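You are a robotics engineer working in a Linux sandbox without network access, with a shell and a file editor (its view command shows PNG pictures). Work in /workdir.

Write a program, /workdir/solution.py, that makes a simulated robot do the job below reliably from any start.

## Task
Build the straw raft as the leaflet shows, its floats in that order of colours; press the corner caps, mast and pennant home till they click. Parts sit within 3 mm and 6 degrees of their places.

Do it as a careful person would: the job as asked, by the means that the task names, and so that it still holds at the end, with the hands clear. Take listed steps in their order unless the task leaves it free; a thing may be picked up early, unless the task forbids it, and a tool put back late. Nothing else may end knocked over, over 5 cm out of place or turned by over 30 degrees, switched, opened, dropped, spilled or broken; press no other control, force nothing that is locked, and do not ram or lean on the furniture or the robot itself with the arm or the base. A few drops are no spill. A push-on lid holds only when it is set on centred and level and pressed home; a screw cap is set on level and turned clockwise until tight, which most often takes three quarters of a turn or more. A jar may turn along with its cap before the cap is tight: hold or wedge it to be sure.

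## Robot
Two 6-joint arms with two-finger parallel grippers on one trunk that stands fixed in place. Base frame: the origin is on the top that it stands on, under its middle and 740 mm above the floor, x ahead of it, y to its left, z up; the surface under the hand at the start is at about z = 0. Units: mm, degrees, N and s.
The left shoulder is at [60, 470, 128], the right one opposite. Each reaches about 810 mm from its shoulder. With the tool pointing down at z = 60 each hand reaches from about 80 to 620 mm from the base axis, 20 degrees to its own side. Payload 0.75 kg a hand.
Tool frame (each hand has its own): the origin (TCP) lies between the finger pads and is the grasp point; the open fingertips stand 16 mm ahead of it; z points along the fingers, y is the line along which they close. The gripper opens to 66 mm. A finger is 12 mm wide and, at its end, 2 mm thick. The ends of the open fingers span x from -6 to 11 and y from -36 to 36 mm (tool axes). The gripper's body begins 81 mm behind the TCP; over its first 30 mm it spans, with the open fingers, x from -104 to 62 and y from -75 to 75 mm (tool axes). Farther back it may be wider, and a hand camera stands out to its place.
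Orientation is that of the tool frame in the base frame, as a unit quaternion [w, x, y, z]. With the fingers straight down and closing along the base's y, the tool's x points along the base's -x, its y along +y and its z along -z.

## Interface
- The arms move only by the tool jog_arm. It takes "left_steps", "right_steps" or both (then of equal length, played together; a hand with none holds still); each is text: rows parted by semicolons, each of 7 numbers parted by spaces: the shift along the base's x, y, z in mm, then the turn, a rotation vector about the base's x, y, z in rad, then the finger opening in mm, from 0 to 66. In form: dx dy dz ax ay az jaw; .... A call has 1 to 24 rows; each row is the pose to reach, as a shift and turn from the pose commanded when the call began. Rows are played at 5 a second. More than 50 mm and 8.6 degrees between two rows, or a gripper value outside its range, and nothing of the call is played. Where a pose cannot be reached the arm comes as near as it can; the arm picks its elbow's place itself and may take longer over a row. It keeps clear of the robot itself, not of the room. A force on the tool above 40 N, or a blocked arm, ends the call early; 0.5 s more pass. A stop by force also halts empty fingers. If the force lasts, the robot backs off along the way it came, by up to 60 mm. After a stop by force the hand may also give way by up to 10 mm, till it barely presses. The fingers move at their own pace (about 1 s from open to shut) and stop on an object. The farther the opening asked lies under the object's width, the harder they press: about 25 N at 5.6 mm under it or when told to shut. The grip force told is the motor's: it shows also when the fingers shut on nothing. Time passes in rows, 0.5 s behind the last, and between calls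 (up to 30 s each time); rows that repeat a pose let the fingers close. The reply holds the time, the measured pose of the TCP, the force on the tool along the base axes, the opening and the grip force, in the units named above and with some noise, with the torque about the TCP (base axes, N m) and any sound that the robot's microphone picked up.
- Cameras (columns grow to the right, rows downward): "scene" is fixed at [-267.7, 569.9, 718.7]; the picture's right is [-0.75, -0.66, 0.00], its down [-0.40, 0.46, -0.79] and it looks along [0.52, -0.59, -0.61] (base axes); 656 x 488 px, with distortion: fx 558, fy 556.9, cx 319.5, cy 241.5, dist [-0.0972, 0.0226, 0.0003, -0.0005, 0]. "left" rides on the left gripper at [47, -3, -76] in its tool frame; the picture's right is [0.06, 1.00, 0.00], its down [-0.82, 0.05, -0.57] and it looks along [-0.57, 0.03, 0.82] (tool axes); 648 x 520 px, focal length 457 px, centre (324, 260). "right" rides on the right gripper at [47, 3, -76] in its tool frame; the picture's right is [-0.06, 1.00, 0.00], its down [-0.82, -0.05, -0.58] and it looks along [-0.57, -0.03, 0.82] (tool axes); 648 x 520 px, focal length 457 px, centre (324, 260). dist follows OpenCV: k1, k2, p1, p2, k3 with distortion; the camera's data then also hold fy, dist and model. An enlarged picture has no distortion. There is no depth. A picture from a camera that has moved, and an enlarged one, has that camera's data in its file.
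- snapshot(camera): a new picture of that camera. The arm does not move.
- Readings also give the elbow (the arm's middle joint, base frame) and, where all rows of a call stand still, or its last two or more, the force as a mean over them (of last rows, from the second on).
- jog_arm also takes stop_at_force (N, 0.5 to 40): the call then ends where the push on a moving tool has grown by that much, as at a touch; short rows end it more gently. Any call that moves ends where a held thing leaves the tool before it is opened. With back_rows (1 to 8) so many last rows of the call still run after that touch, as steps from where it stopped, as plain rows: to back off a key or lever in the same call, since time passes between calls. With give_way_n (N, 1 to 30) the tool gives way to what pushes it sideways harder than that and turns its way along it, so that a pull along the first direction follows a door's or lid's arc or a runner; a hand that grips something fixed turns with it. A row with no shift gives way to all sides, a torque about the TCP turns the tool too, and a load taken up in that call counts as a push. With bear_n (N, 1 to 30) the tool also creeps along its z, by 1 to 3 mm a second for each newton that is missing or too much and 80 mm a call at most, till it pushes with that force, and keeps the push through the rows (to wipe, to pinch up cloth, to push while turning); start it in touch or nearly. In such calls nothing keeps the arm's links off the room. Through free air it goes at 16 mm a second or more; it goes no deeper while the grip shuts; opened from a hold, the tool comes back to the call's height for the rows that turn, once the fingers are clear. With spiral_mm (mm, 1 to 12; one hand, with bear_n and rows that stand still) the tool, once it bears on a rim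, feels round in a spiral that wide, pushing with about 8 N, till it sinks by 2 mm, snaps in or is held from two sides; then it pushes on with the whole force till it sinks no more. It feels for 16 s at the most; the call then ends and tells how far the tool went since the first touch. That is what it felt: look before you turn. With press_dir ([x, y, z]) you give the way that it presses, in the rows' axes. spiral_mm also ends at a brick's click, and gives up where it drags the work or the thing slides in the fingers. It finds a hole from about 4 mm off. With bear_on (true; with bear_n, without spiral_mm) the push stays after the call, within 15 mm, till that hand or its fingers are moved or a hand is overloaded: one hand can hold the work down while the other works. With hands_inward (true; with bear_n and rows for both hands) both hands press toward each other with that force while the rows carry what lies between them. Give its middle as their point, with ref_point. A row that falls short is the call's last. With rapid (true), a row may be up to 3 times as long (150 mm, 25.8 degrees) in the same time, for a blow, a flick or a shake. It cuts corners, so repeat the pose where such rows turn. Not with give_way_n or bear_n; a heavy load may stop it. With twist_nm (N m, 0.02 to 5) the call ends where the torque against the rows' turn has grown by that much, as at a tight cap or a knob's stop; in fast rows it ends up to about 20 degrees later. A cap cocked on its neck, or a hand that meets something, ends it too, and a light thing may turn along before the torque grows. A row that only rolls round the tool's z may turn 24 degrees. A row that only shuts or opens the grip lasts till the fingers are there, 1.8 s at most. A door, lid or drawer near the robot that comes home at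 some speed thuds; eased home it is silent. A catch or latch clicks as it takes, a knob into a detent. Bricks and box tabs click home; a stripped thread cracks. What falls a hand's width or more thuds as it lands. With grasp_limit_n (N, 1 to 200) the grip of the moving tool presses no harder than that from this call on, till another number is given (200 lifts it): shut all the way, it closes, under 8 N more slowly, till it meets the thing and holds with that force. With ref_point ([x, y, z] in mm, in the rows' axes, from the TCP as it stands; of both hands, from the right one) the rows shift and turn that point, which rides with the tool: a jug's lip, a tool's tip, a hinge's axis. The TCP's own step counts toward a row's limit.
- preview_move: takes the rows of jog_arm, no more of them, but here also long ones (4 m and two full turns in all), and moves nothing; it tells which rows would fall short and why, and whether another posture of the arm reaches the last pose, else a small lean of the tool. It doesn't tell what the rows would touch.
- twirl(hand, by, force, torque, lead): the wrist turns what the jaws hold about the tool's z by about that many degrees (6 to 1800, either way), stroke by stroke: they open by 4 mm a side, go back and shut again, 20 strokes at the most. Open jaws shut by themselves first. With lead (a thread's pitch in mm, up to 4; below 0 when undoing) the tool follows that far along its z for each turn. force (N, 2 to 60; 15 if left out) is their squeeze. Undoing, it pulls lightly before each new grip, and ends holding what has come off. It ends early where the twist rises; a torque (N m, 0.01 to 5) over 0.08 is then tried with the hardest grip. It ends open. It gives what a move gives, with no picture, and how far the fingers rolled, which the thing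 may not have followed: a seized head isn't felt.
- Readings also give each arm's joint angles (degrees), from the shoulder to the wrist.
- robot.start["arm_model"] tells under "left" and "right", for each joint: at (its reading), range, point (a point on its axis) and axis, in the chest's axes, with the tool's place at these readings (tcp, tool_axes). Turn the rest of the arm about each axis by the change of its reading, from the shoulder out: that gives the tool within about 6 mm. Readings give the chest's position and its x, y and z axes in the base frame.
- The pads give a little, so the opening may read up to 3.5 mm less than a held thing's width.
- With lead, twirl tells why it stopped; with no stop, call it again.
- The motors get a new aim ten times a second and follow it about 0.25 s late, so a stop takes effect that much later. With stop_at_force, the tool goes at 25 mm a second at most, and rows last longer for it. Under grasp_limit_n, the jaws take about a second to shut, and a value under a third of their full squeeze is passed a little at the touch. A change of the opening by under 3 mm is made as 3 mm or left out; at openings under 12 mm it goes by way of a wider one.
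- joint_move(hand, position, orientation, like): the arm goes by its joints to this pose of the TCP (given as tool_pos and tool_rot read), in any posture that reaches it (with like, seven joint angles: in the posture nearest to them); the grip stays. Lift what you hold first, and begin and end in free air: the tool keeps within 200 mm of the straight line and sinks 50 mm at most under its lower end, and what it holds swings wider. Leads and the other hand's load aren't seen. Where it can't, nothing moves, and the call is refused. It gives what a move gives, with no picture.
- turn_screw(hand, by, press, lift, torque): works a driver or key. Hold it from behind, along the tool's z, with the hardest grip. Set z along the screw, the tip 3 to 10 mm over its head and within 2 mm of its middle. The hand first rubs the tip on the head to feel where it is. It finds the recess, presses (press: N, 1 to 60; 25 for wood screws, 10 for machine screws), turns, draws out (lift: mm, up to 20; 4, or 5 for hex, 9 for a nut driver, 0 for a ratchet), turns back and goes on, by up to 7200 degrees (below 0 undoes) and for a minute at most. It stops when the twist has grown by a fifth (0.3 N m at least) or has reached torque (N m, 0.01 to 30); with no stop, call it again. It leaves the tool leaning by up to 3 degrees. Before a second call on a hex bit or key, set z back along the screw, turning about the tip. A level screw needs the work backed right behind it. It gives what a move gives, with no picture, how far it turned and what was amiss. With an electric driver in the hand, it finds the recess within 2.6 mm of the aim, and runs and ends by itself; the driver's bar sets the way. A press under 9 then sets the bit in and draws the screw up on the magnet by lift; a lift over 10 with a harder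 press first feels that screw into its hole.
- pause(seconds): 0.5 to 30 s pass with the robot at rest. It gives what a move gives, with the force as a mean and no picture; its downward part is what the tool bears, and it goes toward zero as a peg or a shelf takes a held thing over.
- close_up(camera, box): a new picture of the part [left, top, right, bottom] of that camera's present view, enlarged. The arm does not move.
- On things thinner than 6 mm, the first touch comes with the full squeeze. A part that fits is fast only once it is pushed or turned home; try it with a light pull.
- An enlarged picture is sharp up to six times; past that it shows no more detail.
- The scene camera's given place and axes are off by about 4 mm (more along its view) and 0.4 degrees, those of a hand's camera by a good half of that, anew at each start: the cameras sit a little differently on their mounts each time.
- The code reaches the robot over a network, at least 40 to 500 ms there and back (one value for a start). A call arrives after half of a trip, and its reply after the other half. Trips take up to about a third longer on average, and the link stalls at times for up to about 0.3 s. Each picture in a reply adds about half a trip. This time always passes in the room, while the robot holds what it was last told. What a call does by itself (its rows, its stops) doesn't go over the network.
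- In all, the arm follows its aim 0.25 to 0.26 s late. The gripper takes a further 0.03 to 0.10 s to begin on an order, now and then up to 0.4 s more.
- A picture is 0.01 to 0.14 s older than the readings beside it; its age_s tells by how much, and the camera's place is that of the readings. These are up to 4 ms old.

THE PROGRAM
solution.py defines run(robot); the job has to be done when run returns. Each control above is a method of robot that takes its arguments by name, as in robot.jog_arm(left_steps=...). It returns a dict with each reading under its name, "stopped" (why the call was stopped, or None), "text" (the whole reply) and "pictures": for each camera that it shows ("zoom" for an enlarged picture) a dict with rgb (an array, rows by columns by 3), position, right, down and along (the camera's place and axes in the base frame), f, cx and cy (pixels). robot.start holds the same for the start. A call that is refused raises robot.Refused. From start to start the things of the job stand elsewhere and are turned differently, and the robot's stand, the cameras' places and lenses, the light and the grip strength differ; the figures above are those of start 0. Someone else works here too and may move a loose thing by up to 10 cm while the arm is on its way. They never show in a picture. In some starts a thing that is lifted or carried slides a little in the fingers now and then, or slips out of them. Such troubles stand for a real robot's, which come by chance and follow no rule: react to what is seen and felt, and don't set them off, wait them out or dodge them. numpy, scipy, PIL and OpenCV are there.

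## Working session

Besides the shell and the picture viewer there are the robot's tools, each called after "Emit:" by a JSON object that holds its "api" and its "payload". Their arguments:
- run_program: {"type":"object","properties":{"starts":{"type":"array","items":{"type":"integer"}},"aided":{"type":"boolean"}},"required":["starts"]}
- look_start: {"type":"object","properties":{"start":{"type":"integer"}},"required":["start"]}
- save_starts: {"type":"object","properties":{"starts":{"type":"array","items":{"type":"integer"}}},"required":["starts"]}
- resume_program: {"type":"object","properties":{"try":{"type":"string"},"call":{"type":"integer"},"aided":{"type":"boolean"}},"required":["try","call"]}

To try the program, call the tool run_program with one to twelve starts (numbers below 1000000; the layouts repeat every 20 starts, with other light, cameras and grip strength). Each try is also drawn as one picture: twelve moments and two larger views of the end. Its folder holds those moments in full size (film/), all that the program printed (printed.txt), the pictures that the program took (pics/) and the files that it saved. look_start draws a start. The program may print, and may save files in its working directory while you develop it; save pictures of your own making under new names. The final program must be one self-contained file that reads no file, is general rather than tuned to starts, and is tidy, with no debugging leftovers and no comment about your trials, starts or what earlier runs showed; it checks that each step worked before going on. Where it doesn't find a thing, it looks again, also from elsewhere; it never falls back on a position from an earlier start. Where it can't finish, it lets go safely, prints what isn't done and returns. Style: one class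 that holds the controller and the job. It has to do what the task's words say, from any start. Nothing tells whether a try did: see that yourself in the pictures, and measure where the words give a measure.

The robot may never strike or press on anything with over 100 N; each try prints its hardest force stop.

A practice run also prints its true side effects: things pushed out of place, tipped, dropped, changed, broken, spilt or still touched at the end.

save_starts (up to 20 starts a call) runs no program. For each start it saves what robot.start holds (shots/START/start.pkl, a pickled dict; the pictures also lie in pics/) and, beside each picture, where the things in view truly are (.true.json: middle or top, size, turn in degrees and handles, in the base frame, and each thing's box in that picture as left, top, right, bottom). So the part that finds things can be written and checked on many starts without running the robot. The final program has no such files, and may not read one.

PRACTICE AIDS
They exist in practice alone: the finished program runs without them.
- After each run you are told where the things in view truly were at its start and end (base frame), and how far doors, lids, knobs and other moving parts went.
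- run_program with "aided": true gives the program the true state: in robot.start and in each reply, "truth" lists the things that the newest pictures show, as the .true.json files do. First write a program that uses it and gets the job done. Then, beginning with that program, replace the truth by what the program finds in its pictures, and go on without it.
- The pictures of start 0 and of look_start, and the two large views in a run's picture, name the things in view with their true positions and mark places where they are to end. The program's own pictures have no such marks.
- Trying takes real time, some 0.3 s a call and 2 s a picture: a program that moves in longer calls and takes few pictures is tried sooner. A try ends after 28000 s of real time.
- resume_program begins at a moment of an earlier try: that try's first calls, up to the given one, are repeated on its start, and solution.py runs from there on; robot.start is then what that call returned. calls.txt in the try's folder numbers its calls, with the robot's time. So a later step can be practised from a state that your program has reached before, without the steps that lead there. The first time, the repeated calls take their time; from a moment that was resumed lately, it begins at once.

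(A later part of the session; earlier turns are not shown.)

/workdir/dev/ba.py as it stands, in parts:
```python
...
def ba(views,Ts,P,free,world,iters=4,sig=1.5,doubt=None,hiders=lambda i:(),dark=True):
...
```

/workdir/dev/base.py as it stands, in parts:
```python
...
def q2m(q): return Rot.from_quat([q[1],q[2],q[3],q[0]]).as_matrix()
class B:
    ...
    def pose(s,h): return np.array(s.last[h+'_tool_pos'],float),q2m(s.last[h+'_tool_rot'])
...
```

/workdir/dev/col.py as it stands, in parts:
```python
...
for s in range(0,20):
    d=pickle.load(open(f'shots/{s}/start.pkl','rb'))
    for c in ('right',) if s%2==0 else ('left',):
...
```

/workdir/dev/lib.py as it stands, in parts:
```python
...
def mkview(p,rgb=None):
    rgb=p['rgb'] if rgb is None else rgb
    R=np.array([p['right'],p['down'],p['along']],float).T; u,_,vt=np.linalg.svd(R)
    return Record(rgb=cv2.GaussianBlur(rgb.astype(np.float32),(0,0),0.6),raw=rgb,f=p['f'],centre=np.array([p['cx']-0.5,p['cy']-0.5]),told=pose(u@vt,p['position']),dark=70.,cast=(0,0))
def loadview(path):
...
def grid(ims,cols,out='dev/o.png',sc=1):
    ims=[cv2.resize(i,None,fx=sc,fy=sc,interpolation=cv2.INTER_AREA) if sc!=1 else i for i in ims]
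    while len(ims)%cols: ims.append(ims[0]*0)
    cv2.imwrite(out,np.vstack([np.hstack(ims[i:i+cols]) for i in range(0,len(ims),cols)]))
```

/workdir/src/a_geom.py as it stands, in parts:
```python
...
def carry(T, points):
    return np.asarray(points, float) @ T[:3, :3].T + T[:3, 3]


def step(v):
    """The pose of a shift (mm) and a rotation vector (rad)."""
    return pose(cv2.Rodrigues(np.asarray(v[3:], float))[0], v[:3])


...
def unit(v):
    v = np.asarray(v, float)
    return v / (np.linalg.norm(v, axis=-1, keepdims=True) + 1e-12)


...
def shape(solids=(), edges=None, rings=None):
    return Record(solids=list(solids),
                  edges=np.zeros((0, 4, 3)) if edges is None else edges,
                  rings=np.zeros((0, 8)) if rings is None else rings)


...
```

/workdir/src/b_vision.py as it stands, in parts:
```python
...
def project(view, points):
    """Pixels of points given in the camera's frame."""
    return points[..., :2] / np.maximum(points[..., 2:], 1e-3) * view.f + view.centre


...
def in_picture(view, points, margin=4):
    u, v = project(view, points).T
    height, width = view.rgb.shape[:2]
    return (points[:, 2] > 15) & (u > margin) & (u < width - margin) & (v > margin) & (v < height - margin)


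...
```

View /workdir/dev/o.png

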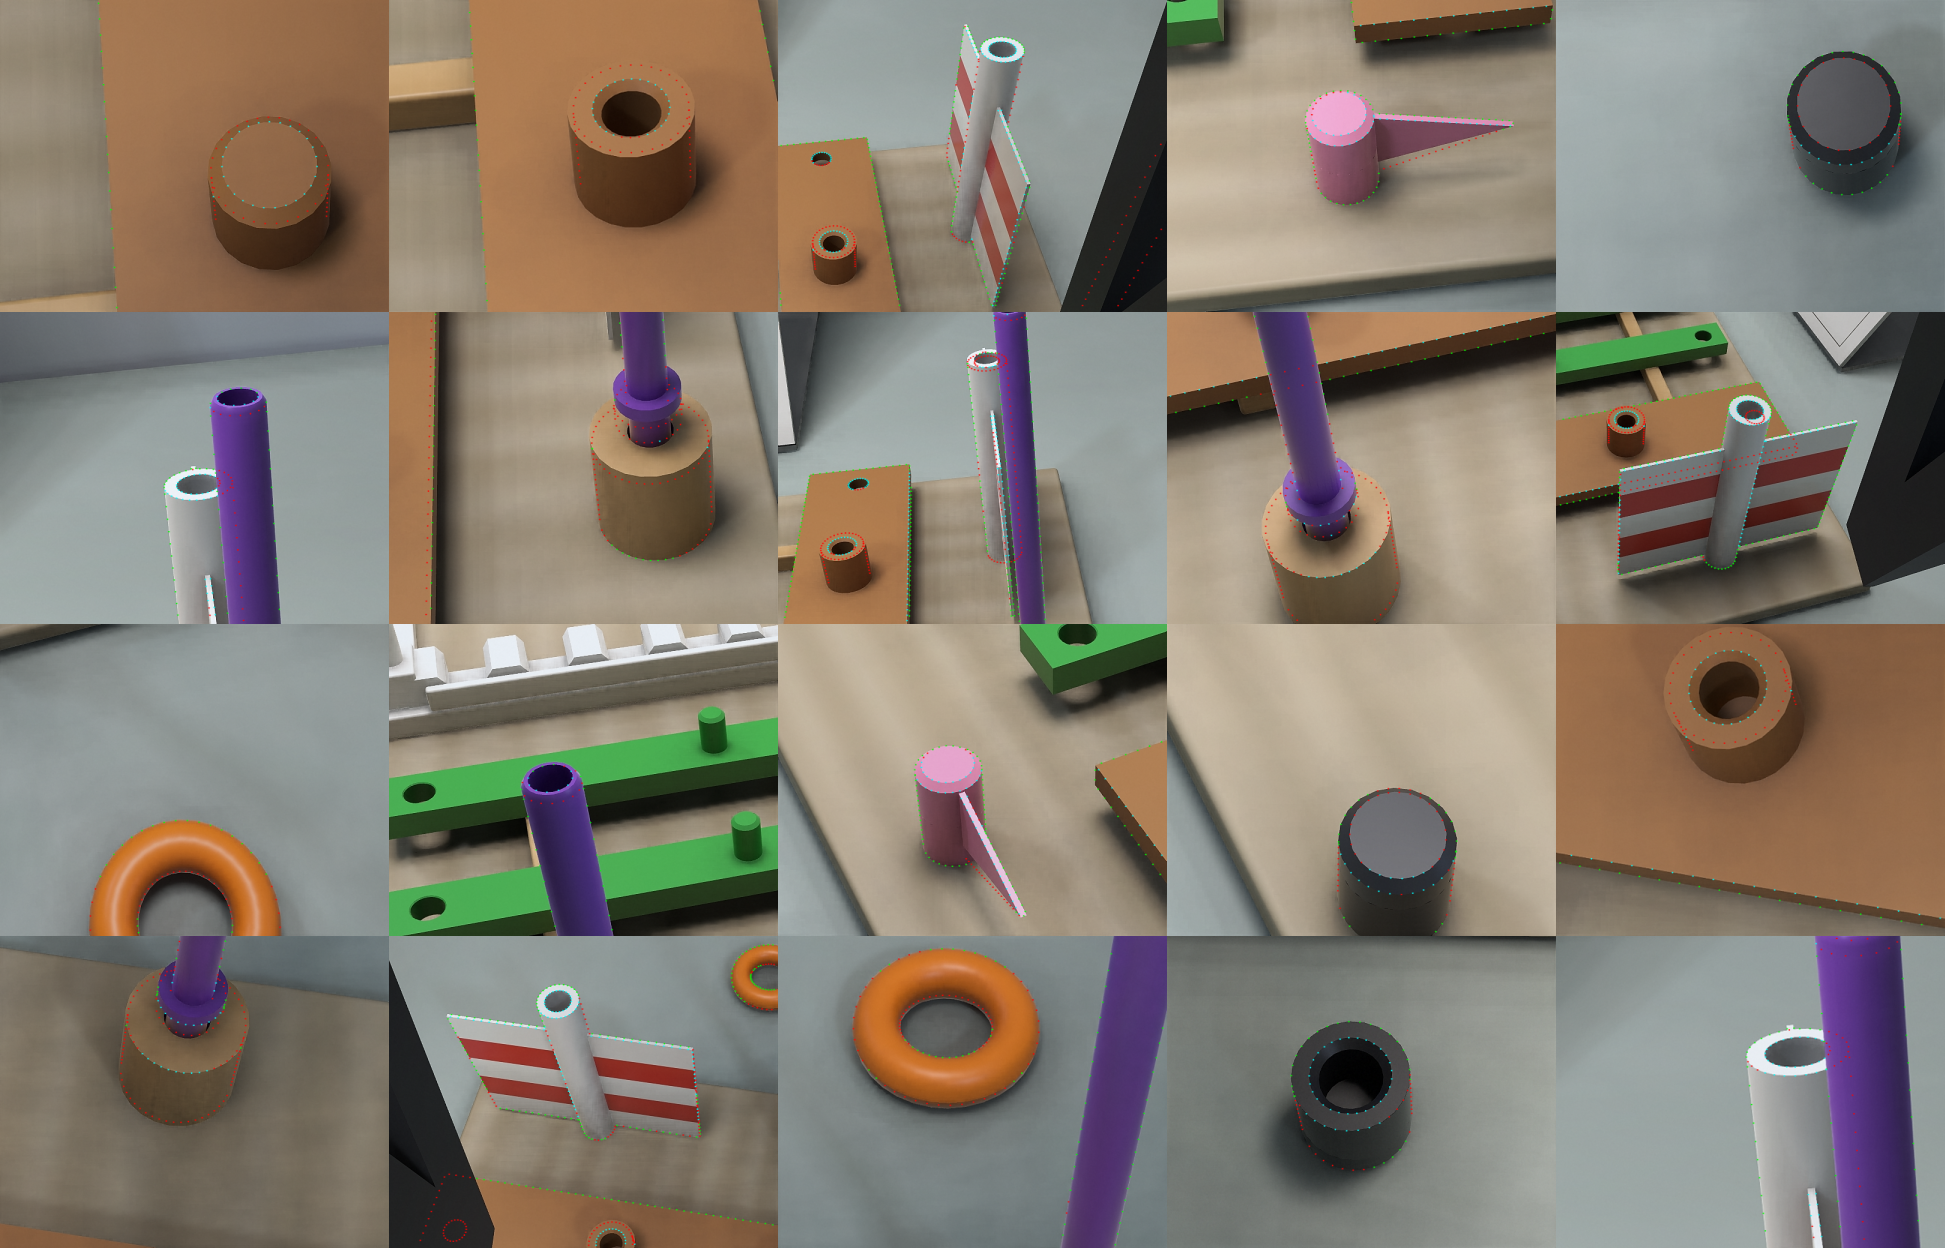

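```bash
cd /workdir
cat > dev/t14.py <<'E'
exec(open('dev/lib.py').read()); exec(open('dev/shapes0.py').read()); exec(open('dev/ba.py').read()); exec(open('dev/shapes1.py').read()); exec(open('dev/base.py').read())
D=pickle.load(open('runs/006_start22/exp2.pkl','rb'))['data']
ims=[]
for i in (37,39,40):
    im=(255*(D[i]['pic']['rgb'][:,:,::-1]/255.)**.5).astype(np.uint8); ims.append(im); print(D[i]['read']['right_gripper_width'])
for i in (41,42,43,44):
    v=mkview(D[i]['pic']); r=D[i]['read']; T=inv(v.told)@pose(q2m(r['right_tool_rot']),r['right_tool_pos']); print(r['right_gripper_width'])
    im=(255*(D[i]['pic']['rgb'][:,:,::-1]/255.)**.5).astype(np.uint8)
    g=np.arange(-110,111,10); zs=np.arange(-200,21,10)
    for a in g:
        for z in zs:
            p=(0,a,z) if i<43 else (a,20*0,z)
            u,w=project(v,carry(T,[p]))[0]
            cv2.circle(im,(int(u),int(w)),2 if a%50==0 or z%50==0 else 1,(0,0,255) if a==0 or z==0 else (0,255,255),-1)
    ims.append(im[::-1,::-1])
grid([ims[k] for k in (0,1,2,3,5,6)],3)
E
python3 dev/t14.py
```

```text
66.0
22.0
0.0
40.0
40.0
40.0
40.0
```

View /workdir/dev/o.png

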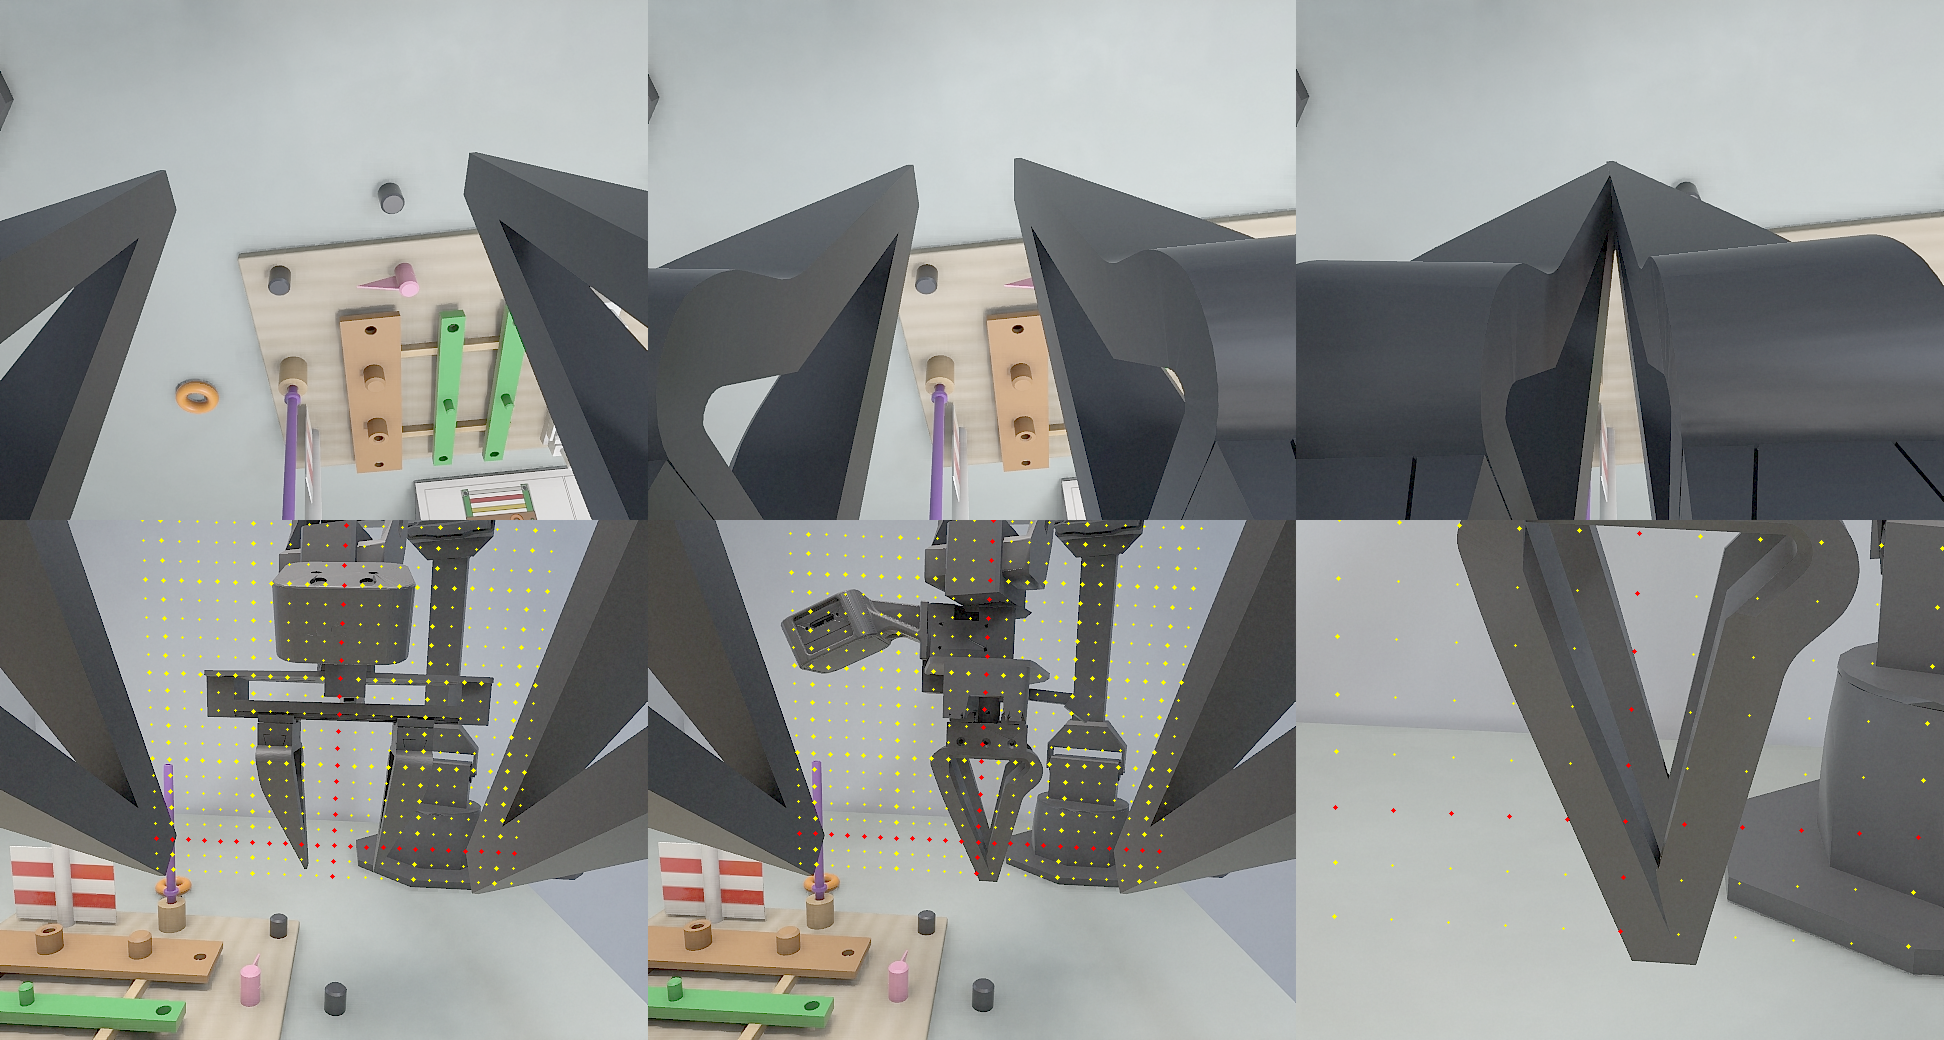

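```bash
cd /workdir && cat > dev/t15.py <<'E'
exec(open('dev/lib.py').read()); exec(open('dev/base.py').read())
D=pickle.load(open('runs/006_start22/exp2.pkl','rb'))['data']
V=[]
def add(pic,r,h,g):
    v=mkview(pic); v.T=inv(v.told)@pose(q2m(r[h+'_tool_rot']),r[h+'_tool_pos']); v.jaw=r[h+'_gripper_width']; v.g=g; v.h=h; V.append(v)
for i in (37,38,39,40): add(D[i]['pic'],D[i]['read'],'right',0)
for s in range(20):
    st=pickle.load(open(f'shots/{s}/start.pkl','rb'))
    for k,h in enumerate(('left','right')): add(st['pictures'][h],st,h,1+2*s+k)
for h in('left','right'):
    M=[inv(v.T) for v in V if v.h==h]; print(h,np.mean(M,0).round(4).tolist(),np.std([m[:3,3] for m in M],0))
names='xa xb yi yo zt xa2 xb2 yi2 yo2 xo2'.split(); p=np.array([-3,8,0,1.5,16,-22,21,3,20,21.])
def lines(p,jaw):
    xa,xb,yi,yo,zt,xa2,xb2,yi2,yo2,xo2=p; out=[];tan=[]
    for s in(1,-1):
        for a,b,n in(((xa,yi,zt),(xa2,yi2,-30),30),((xa,yi,zt),(xb,yi,zt),8),((xb,yo,zt),(xo2,yo2,-30),30),((xb,yi,zt),(xb,yo,zt),1),((xb,yi,zt),(xb2,yi2,-30),20)):
            a=np.array(a)+[0,jaw/2,0]; b=np.array(b)+[0,jaw/2,0]; t=(np.arange(n)+.5)/n
            out.append((a+(b-a)*t[:,None])*[1,s,1]); tan.append(np.tile((b-a)*[1,s,1],(n,1)))
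    return np.vstack(out),np.vstack(tan)
kind=np.tile(np.repeat(range(5),[30,8,30,1,20]),2)
G=np.zeros((41,6))
def cam(v,G): return v.T@step(G[v.g]*[1,1,1,1/57.3,1/57.3,1/57.3])
def pix(v,p,G): return project(v,carry(cam(v,G),lines(p,v.jaw)[0]))
for it,reach in enumerate((25,18,12,8,5,4,3,3)):
    obs=[]
    for v in V:
        P,tan=lines(p,v.jaw); u=pix(v,p,G); t=unit(project(v,carry(cam(v,G),P+.01*tan))-u); n=t[:,::-1]*[1,-1]
        o=np.arange(-reach-1,reach+1.01,.5); sp=(u[:,None]+o[:,None]*n[:,None]).astype(np.float32)
        pr=cv2.remap(v.rgb.mean(2),sp,None,cv2.INTER_LINEAR,borderMode=cv2.BORDER_REPLICATE)
        c=np.abs(pr[:,4:]-pr[:,:-4])*(np.minimum(pr[:,4:],pr[:,:-4])<75); k=c.argmax(1); w=np.clip(c-c.max(1,keepdims=True)*.7,0,None)*(np.abs(np.arange(c.shape[1])-k[:,None])<4)
        off=(w*o[2:-2]).sum(1)/(w.sum(1)+1e-9); ok=(c.max(1)>20)&in_picture(v,carry(cam(v,G),P),8)&(kind!=4)
        if v.jaw<30: ok&=P[:,2]>-8
        if v.jaw<5: ok&=(kind==2)|((kind==0)&(P[:,2]<5))
        obs.append((u+off[:,None]*n,n,ok)); v.ok=ok
    from scipy.sparse import lil_matrix
    def res(x):
        G=x[10:].reshape(-1,6); return np.concatenate([((pix(v,x[:10],G)-f)*n).sum(1)[ok]/.5 for v,(f,n,ok) in zip(V,obs)]+[(G/[2,2,2,.25,.25,.25]).ravel()*1.5,(x[:10]-p)/5,[x[2]*50]])
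    N=len(res(np.r_[p,G.ravel()])); S=lil_matrix((N,10+G.size)); r0=0
    for v,(f,n,ok) in zip(V,obs): S[r0:r0+ok.sum(),:10]=1; S[r0:r0+ok.sum(),10+6*v.g:16+6*v.g]=1; r0+=ok.sum()
    for k in range(G.size): S[r0+k,10+k]=1
    S[r0+G.size:,:10]=1
    s=least_squares(res,np.r_[p,G.ravel()],loss='soft_l1',jac_sparsity=S,max_nfev=30,x_scale='jac'); p=s.x[:10]; G=s.x[10:].reshape(-1,6)
    print(reach,dict(zip(names,p.round(2).tolist())),np.median(np.abs(s.fun[:r0]))*.5)
print(G[0],G[1:].mean(0),G[1:].std(0))
ims=[]
for v in V[:6]:
    im=v.raw[:,:,::-1].copy()
    for u,ok in zip(pix(v,p,G),v.ok): cv2.circle(im,(int(u[0]),int(u[1])),1,(0,255,0) if ok else (0,0,255),-1)
    ims.append(im)
grid(ims,3)
E
time python3 dev/t15.py
```

```text
left [[0.0604, -0.8167, -0.5738, 47.0215], [0.9982, 0.0493, 0.0349, -2.8518], [-0.0002, -0.5749, 0.8182, -75.9057], [0.0, 0.0, 0.0, 1.0]] [0.46 0.41 0.18]
right [[-0.0603, -0.8168, -0.5738, 46.8862], [0.9982, -0.0492, -0.0349, 2.6478], [0.0003, -0.5749, 0.8183, -75.9331], [0.0, 0.0, 0.0, 1.0]] [0.47 0.56 0.17]
25 {'xa': -1.57, 'xb': 8.12, 'yi': -0.17, 'yo': 2.28, 'zt': 16.04, 'xa2': -18.39, 'xb2': 21.0, 'yi2': 4.5, 'yo2': 16.56, 'xo2': 18.61} 0.18548522743446422
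18 {'xa': -1.79, 'xb': 8.22, 'yi': -0.09, 'yo': 1.46, 'zt': 15.5, 'xa2': -17.23, 'xb2': 21.0, 'yi2': 3.96, 'yo2': 20.02, 'xo2': 17.7} 0.09383818912682852
12 {'xa': -1.73, 'xb': 8.25, 'yi': -0.11, 'yo': 1.47, 'zt': 15.45, 'xa2': -17.43, 'xb2': 21.0, 'yi2': 4.08, 'yo2': 20.87, 'xo2': 17.52} 0.07466182034121754
8 {'xa': -1.73, 'xb': 8.26, 'yi': -0.11, 'yo': 1.45, 'zt': 15.47, 'xa2': -17.42, 'xb2': 21.0, 'yi2': 4.08, 'yo2': 21.06, 'xo2': 17.48} 0.06893226555774981
5 {'xa': -1.72, 'xb': 8.27, 'yi': -0.12, 'yo': 1.45, 'zt': 15.45, 'xa2': -17.47, 'xb2': 21.0, 'yi2': 4.11, 'yo2': 21.09, 'xo2': 17.47} 0.0681286553488459
4 {'xa': -1.72, 'xb': 8.27, 'yi': -0.12, 'yo': 1.45, 'zt': 15.45, 'xa2': -17.49, 'xb2': 21.0, 'yi2': 4.12, 'yo2': 21.12, 'xo2': 17.46} 0.06610591582466
3 {'xa': -1.73, 'xb': 8.27, 'yi': -0.09, 'yo': 1.46, 'zt': 15.54, 'xa2': -17.79, 'xb2': 21.0, 'yi2': 4.28, 'yo2': 21.32, 'xo2': 17.44} 0.06418786367600618
3 {'xa': -1.72, 'xb': 8.28, 'yi': -0.1, 'yo': 1.46, 'zt': 15.52, 'xa2': -17.94, 'xb2': 21.0, 'yi2': 4.37, 'yo2': 21.45, 'xo2': 17.41} 0.06618856031968126
[-0.85 -2.33  1.46 -0.35 -0.31 -0.19] [ 0.03 -0.32  0.3  -0.02  0.01 -0.05] [2.09 1.3  2.99 0.22 0.16 0.32]
real	0m25.030s
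user	0m24.866s
sys	0m0.304s
```

View /workdir/dev/o.png

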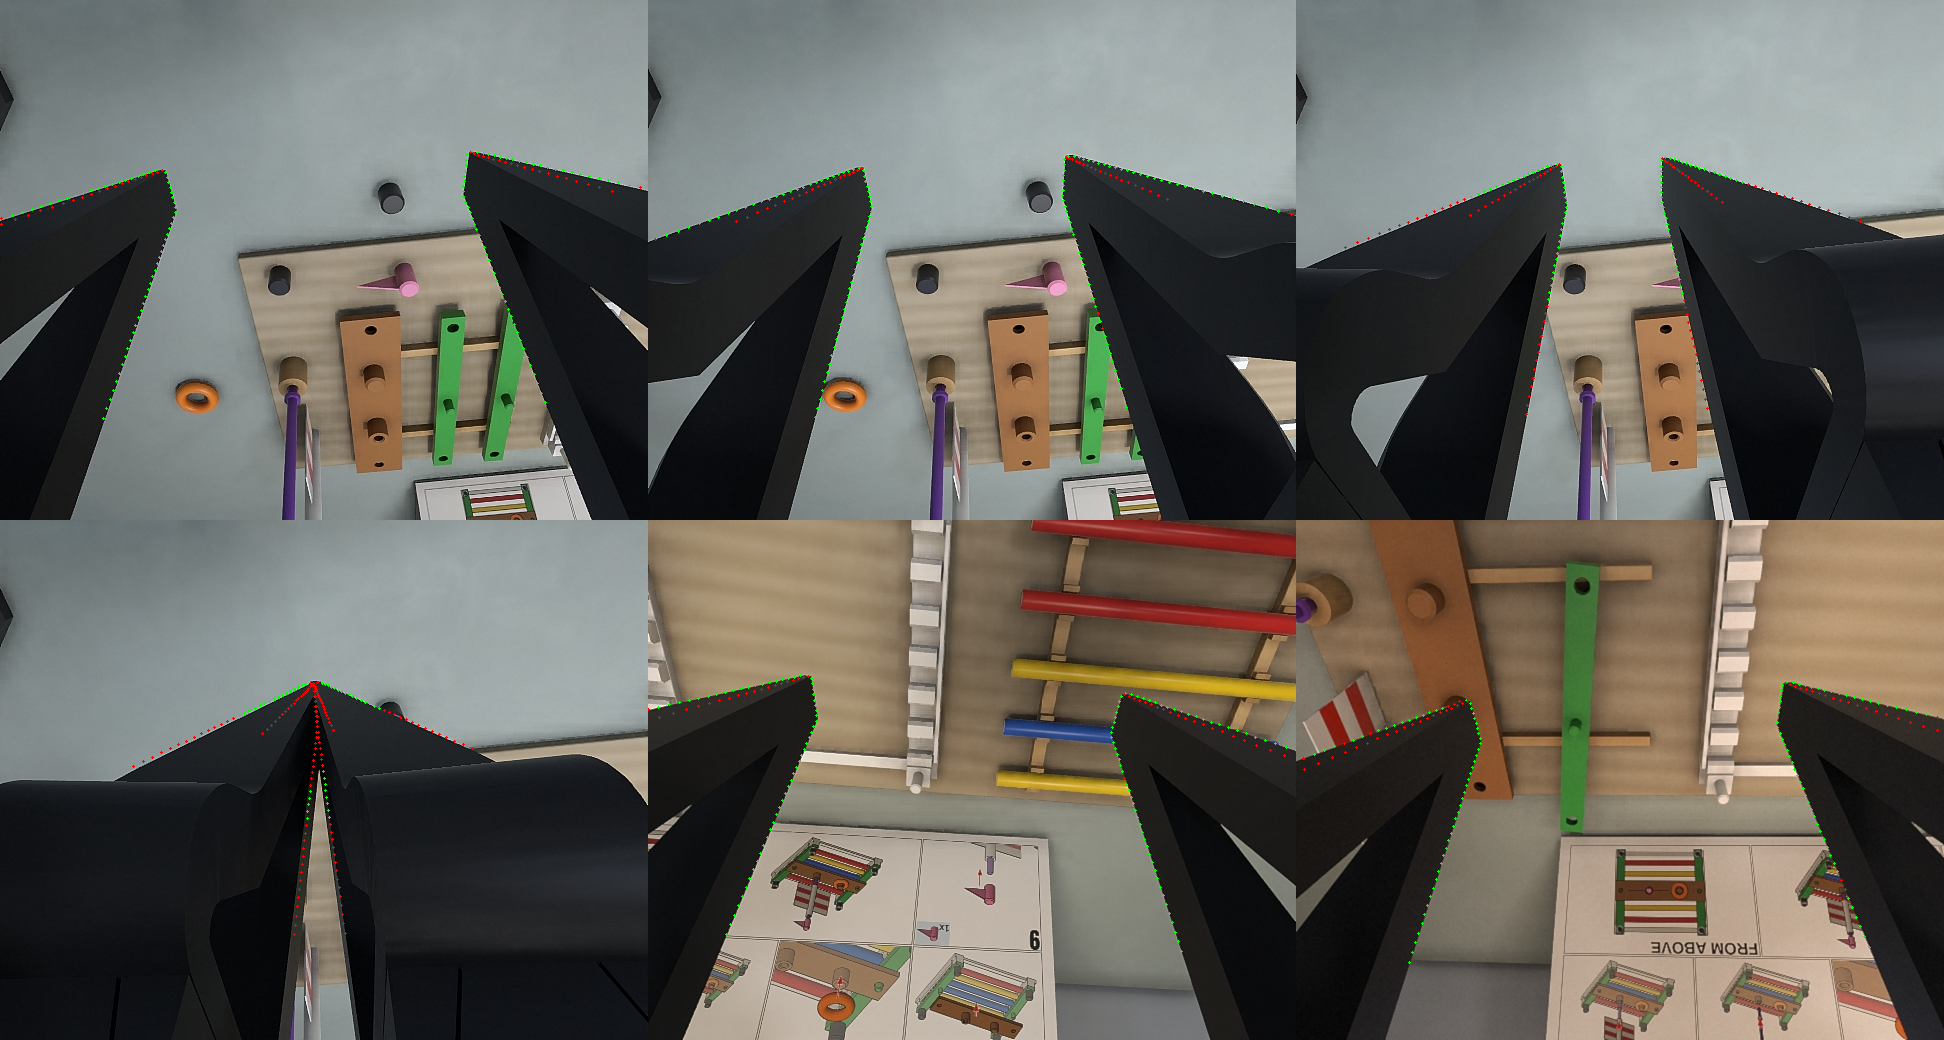

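```bash
cd /workdir
cat > dev/t16.py <<'E'
exec(open('dev/lib.py').read())
FR={**{s:(380,0) for s in range(20)},**{s:(280,0) for s in(1,5,6,16)},**{s:(380,100) for s in(2,11,13,18)},**{s:(330,50) for s in(14,17,19)}}
def proj(p,P):
    R=np.array([p['right'],p['down'],p['along']],float); K=np.array([[p['f'],0,p['cx']],[0,p['fy'],p['cy']],[0,0,1]])
    return cv2.projectPoints((np.array(P,float)-p['position'])@R.T,np.zeros(3),np.zeros(3),K,np.array(p['dist']))[0][:,0]
L=eval(sys.argv[1]); ims=[]
for s in range(20):
    p=pickle.load(open(f'shots/{s}/start.pkl','rb'))['pictures']['scene']; im=p['rgb'][:,:,::-1].copy(); fx,fy=FR[s]
    x0,y0,y1,x1,z1=L
    for Q in ([(x0,y0,0),(x0,y1,0),(x1,y1,z1),(x1,y0,z1)],[(-155,-360,9),(115,-360,9),(115,360,9),(-155,360,9)]):
        cv2.polylines(im,[proj(p,np.array(Q)+[fx,fy,0]).astype(np.int32)],True,(0,0,255),1)
    cv2.polylines(im,[proj(p,[(0,0,z) for z in range(0,500,50)]).astype(np.int32)],False,(0,255,255),1)
    cv2.putText(im,str(s),(8,40),0,1.3,(0,255,255),3); ims.append(cv2.resize(im,(656,488)))
grid(ims,5,sc=.6)
E
python3 dev/t16.py "(160,-170,120,270,190)"
```

```text
(no output)
```

View /workdir/dev/o.png

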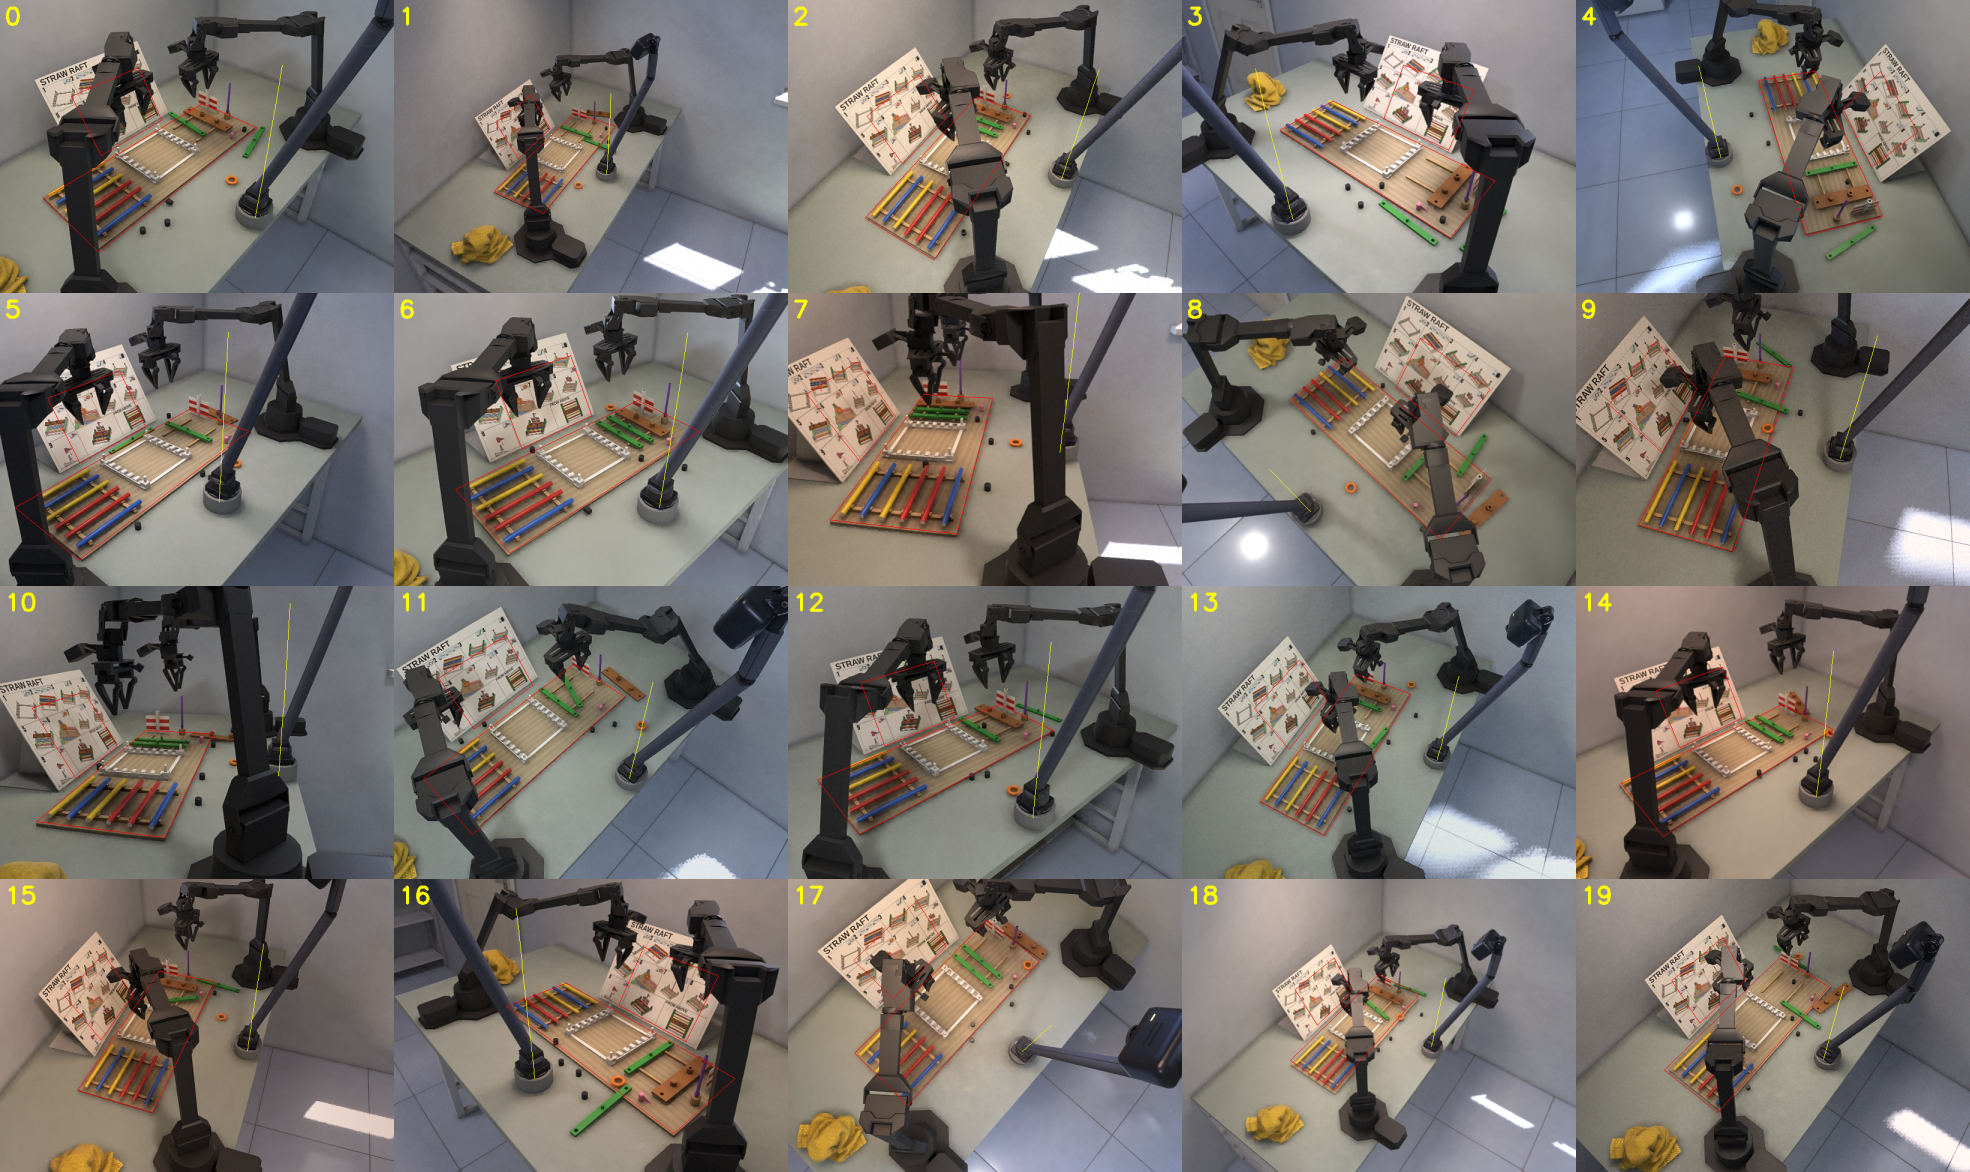

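```bash
cd /workdir && cat > dev/t17.py <<'E'
exec(open('dev/t16.py').read().split("L=eval")[0])
S=[pickle.load(open(f'shots/{s}/start.pkl','rb'))['pictures']['scene'] for s in range(20)]
G=[]
for p in S:
    g=cv2.GaussianBlur(p['rgb'].astype(np.float32).mean(2),(0,0),1.2); G.append(np.log(g+10))
def score(L):
    x0,y0,y1,x1,z1,z0=L; tot=0
    Q=np.array([(x0,y0,z0),(x0,y1,z0),(x1,y1,z1),(x1,y0,z1)],float); c=Q.mean(0)
    t=np.linspace(0.02,.98,25)[:,None]; P=np.vstack([Q[i]+(Q[(i+1)%4]-Q[i])*t for i in range(4)]); n=np.repeat([unit(c-(Q[i]+Q[(i+1)%4])/2) for i in range(4)],25,0)
    for s,(p,g) in enumerate(zip(S,G)):
        f=lambda X:cv2.remap(g,proj(p,X+[*FR[s],0]).astype(np.float32)[None],None,cv2.INTER_LINEAR)[0]
        tot+=np.clip(f(P+5*n)-f(P-5*n),0,.3).mean()
    return -tot
from scipy.optimize import differential_evolution
r=differential_evolution(score,[(140,190),(-240,-160),(140,240),(250,380),(180,300),(0,15)],popsize=8,maxiter=40,seed=0); print(r.x,r.fun)
E
time python3 dev/t17.py
```

```text
[ 149.87 -184.39  229.04  298.89  269.18    9.98] -2.3726046085357666
real	0m3.928s
user	0m4.036s
sys	0m0.056s
```

```bash
cd /workdir && sed -i 's/(x0,y0,0),(x0,y1,0)/(x0,y0,5),(x0,y1,5)/' dev/t16.py && python3 dev/t16.py "(150,-185,229,299,269)" && python3 - <<'E'
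import cv2
im=cv2.imread('/workdir/dev/o.png'); cv2.imwrite('/workdir/dev/o.png',im[:586])
E
cat > dev/t18.py <<'E'
exec(open('dev/lib.py').read()); exec(open('dev/shapes0.py').read())
C=pickle.load(open('dev/cams.pkl','rb'))['005_start7']; D=pickle.load(open('runs/005_start7/calib.pkl','rb'))
ims=[]
for i in (0,3,9,14,33,40):
    v=mkview(D[i]['pic']); T=inv(C[i]['true'])@at(380,0,8.6); im=cv2.resize(v.raw[:,:,::-1],None,fx=1,fy=1)
    def L(Q,c=(0,0,255)):
        Q=np.array(Q,float); P=np.vstack([np.linspace(Q[k],Q[(k+1)%len(Q)],30) for k in range(len(Q))]); P=carry(T,P)
        for u in project(v,P[P[:,2]>20]): cv2.circle(im,(int(u[0]),int(u[1])),1,c,-1)
    L([(150,-185,1.4),(150,229,1.4),(299,229,260),(299,-185,260)]); L([(-155,-360,0),(115,-360,0),(115,360,0),(-155,360,0)],(255,0,0))
    for y in (190,310): L([(-150,y-4,8),(105,y-4,8),(105,y+4,8),(-150,y+4,8)],(0,255,255))
    for x in (-45,55): L([(x-4,-290,8),(x+4,-290,8),(x+4,-135,8),(x-4,-135,8)],(0,255,255))
    ims.append(im[::-1,::-1])
grid(ims,3,'dev/o2.png')
E
python3 dev/t18.py
```

```text
(no output)
```

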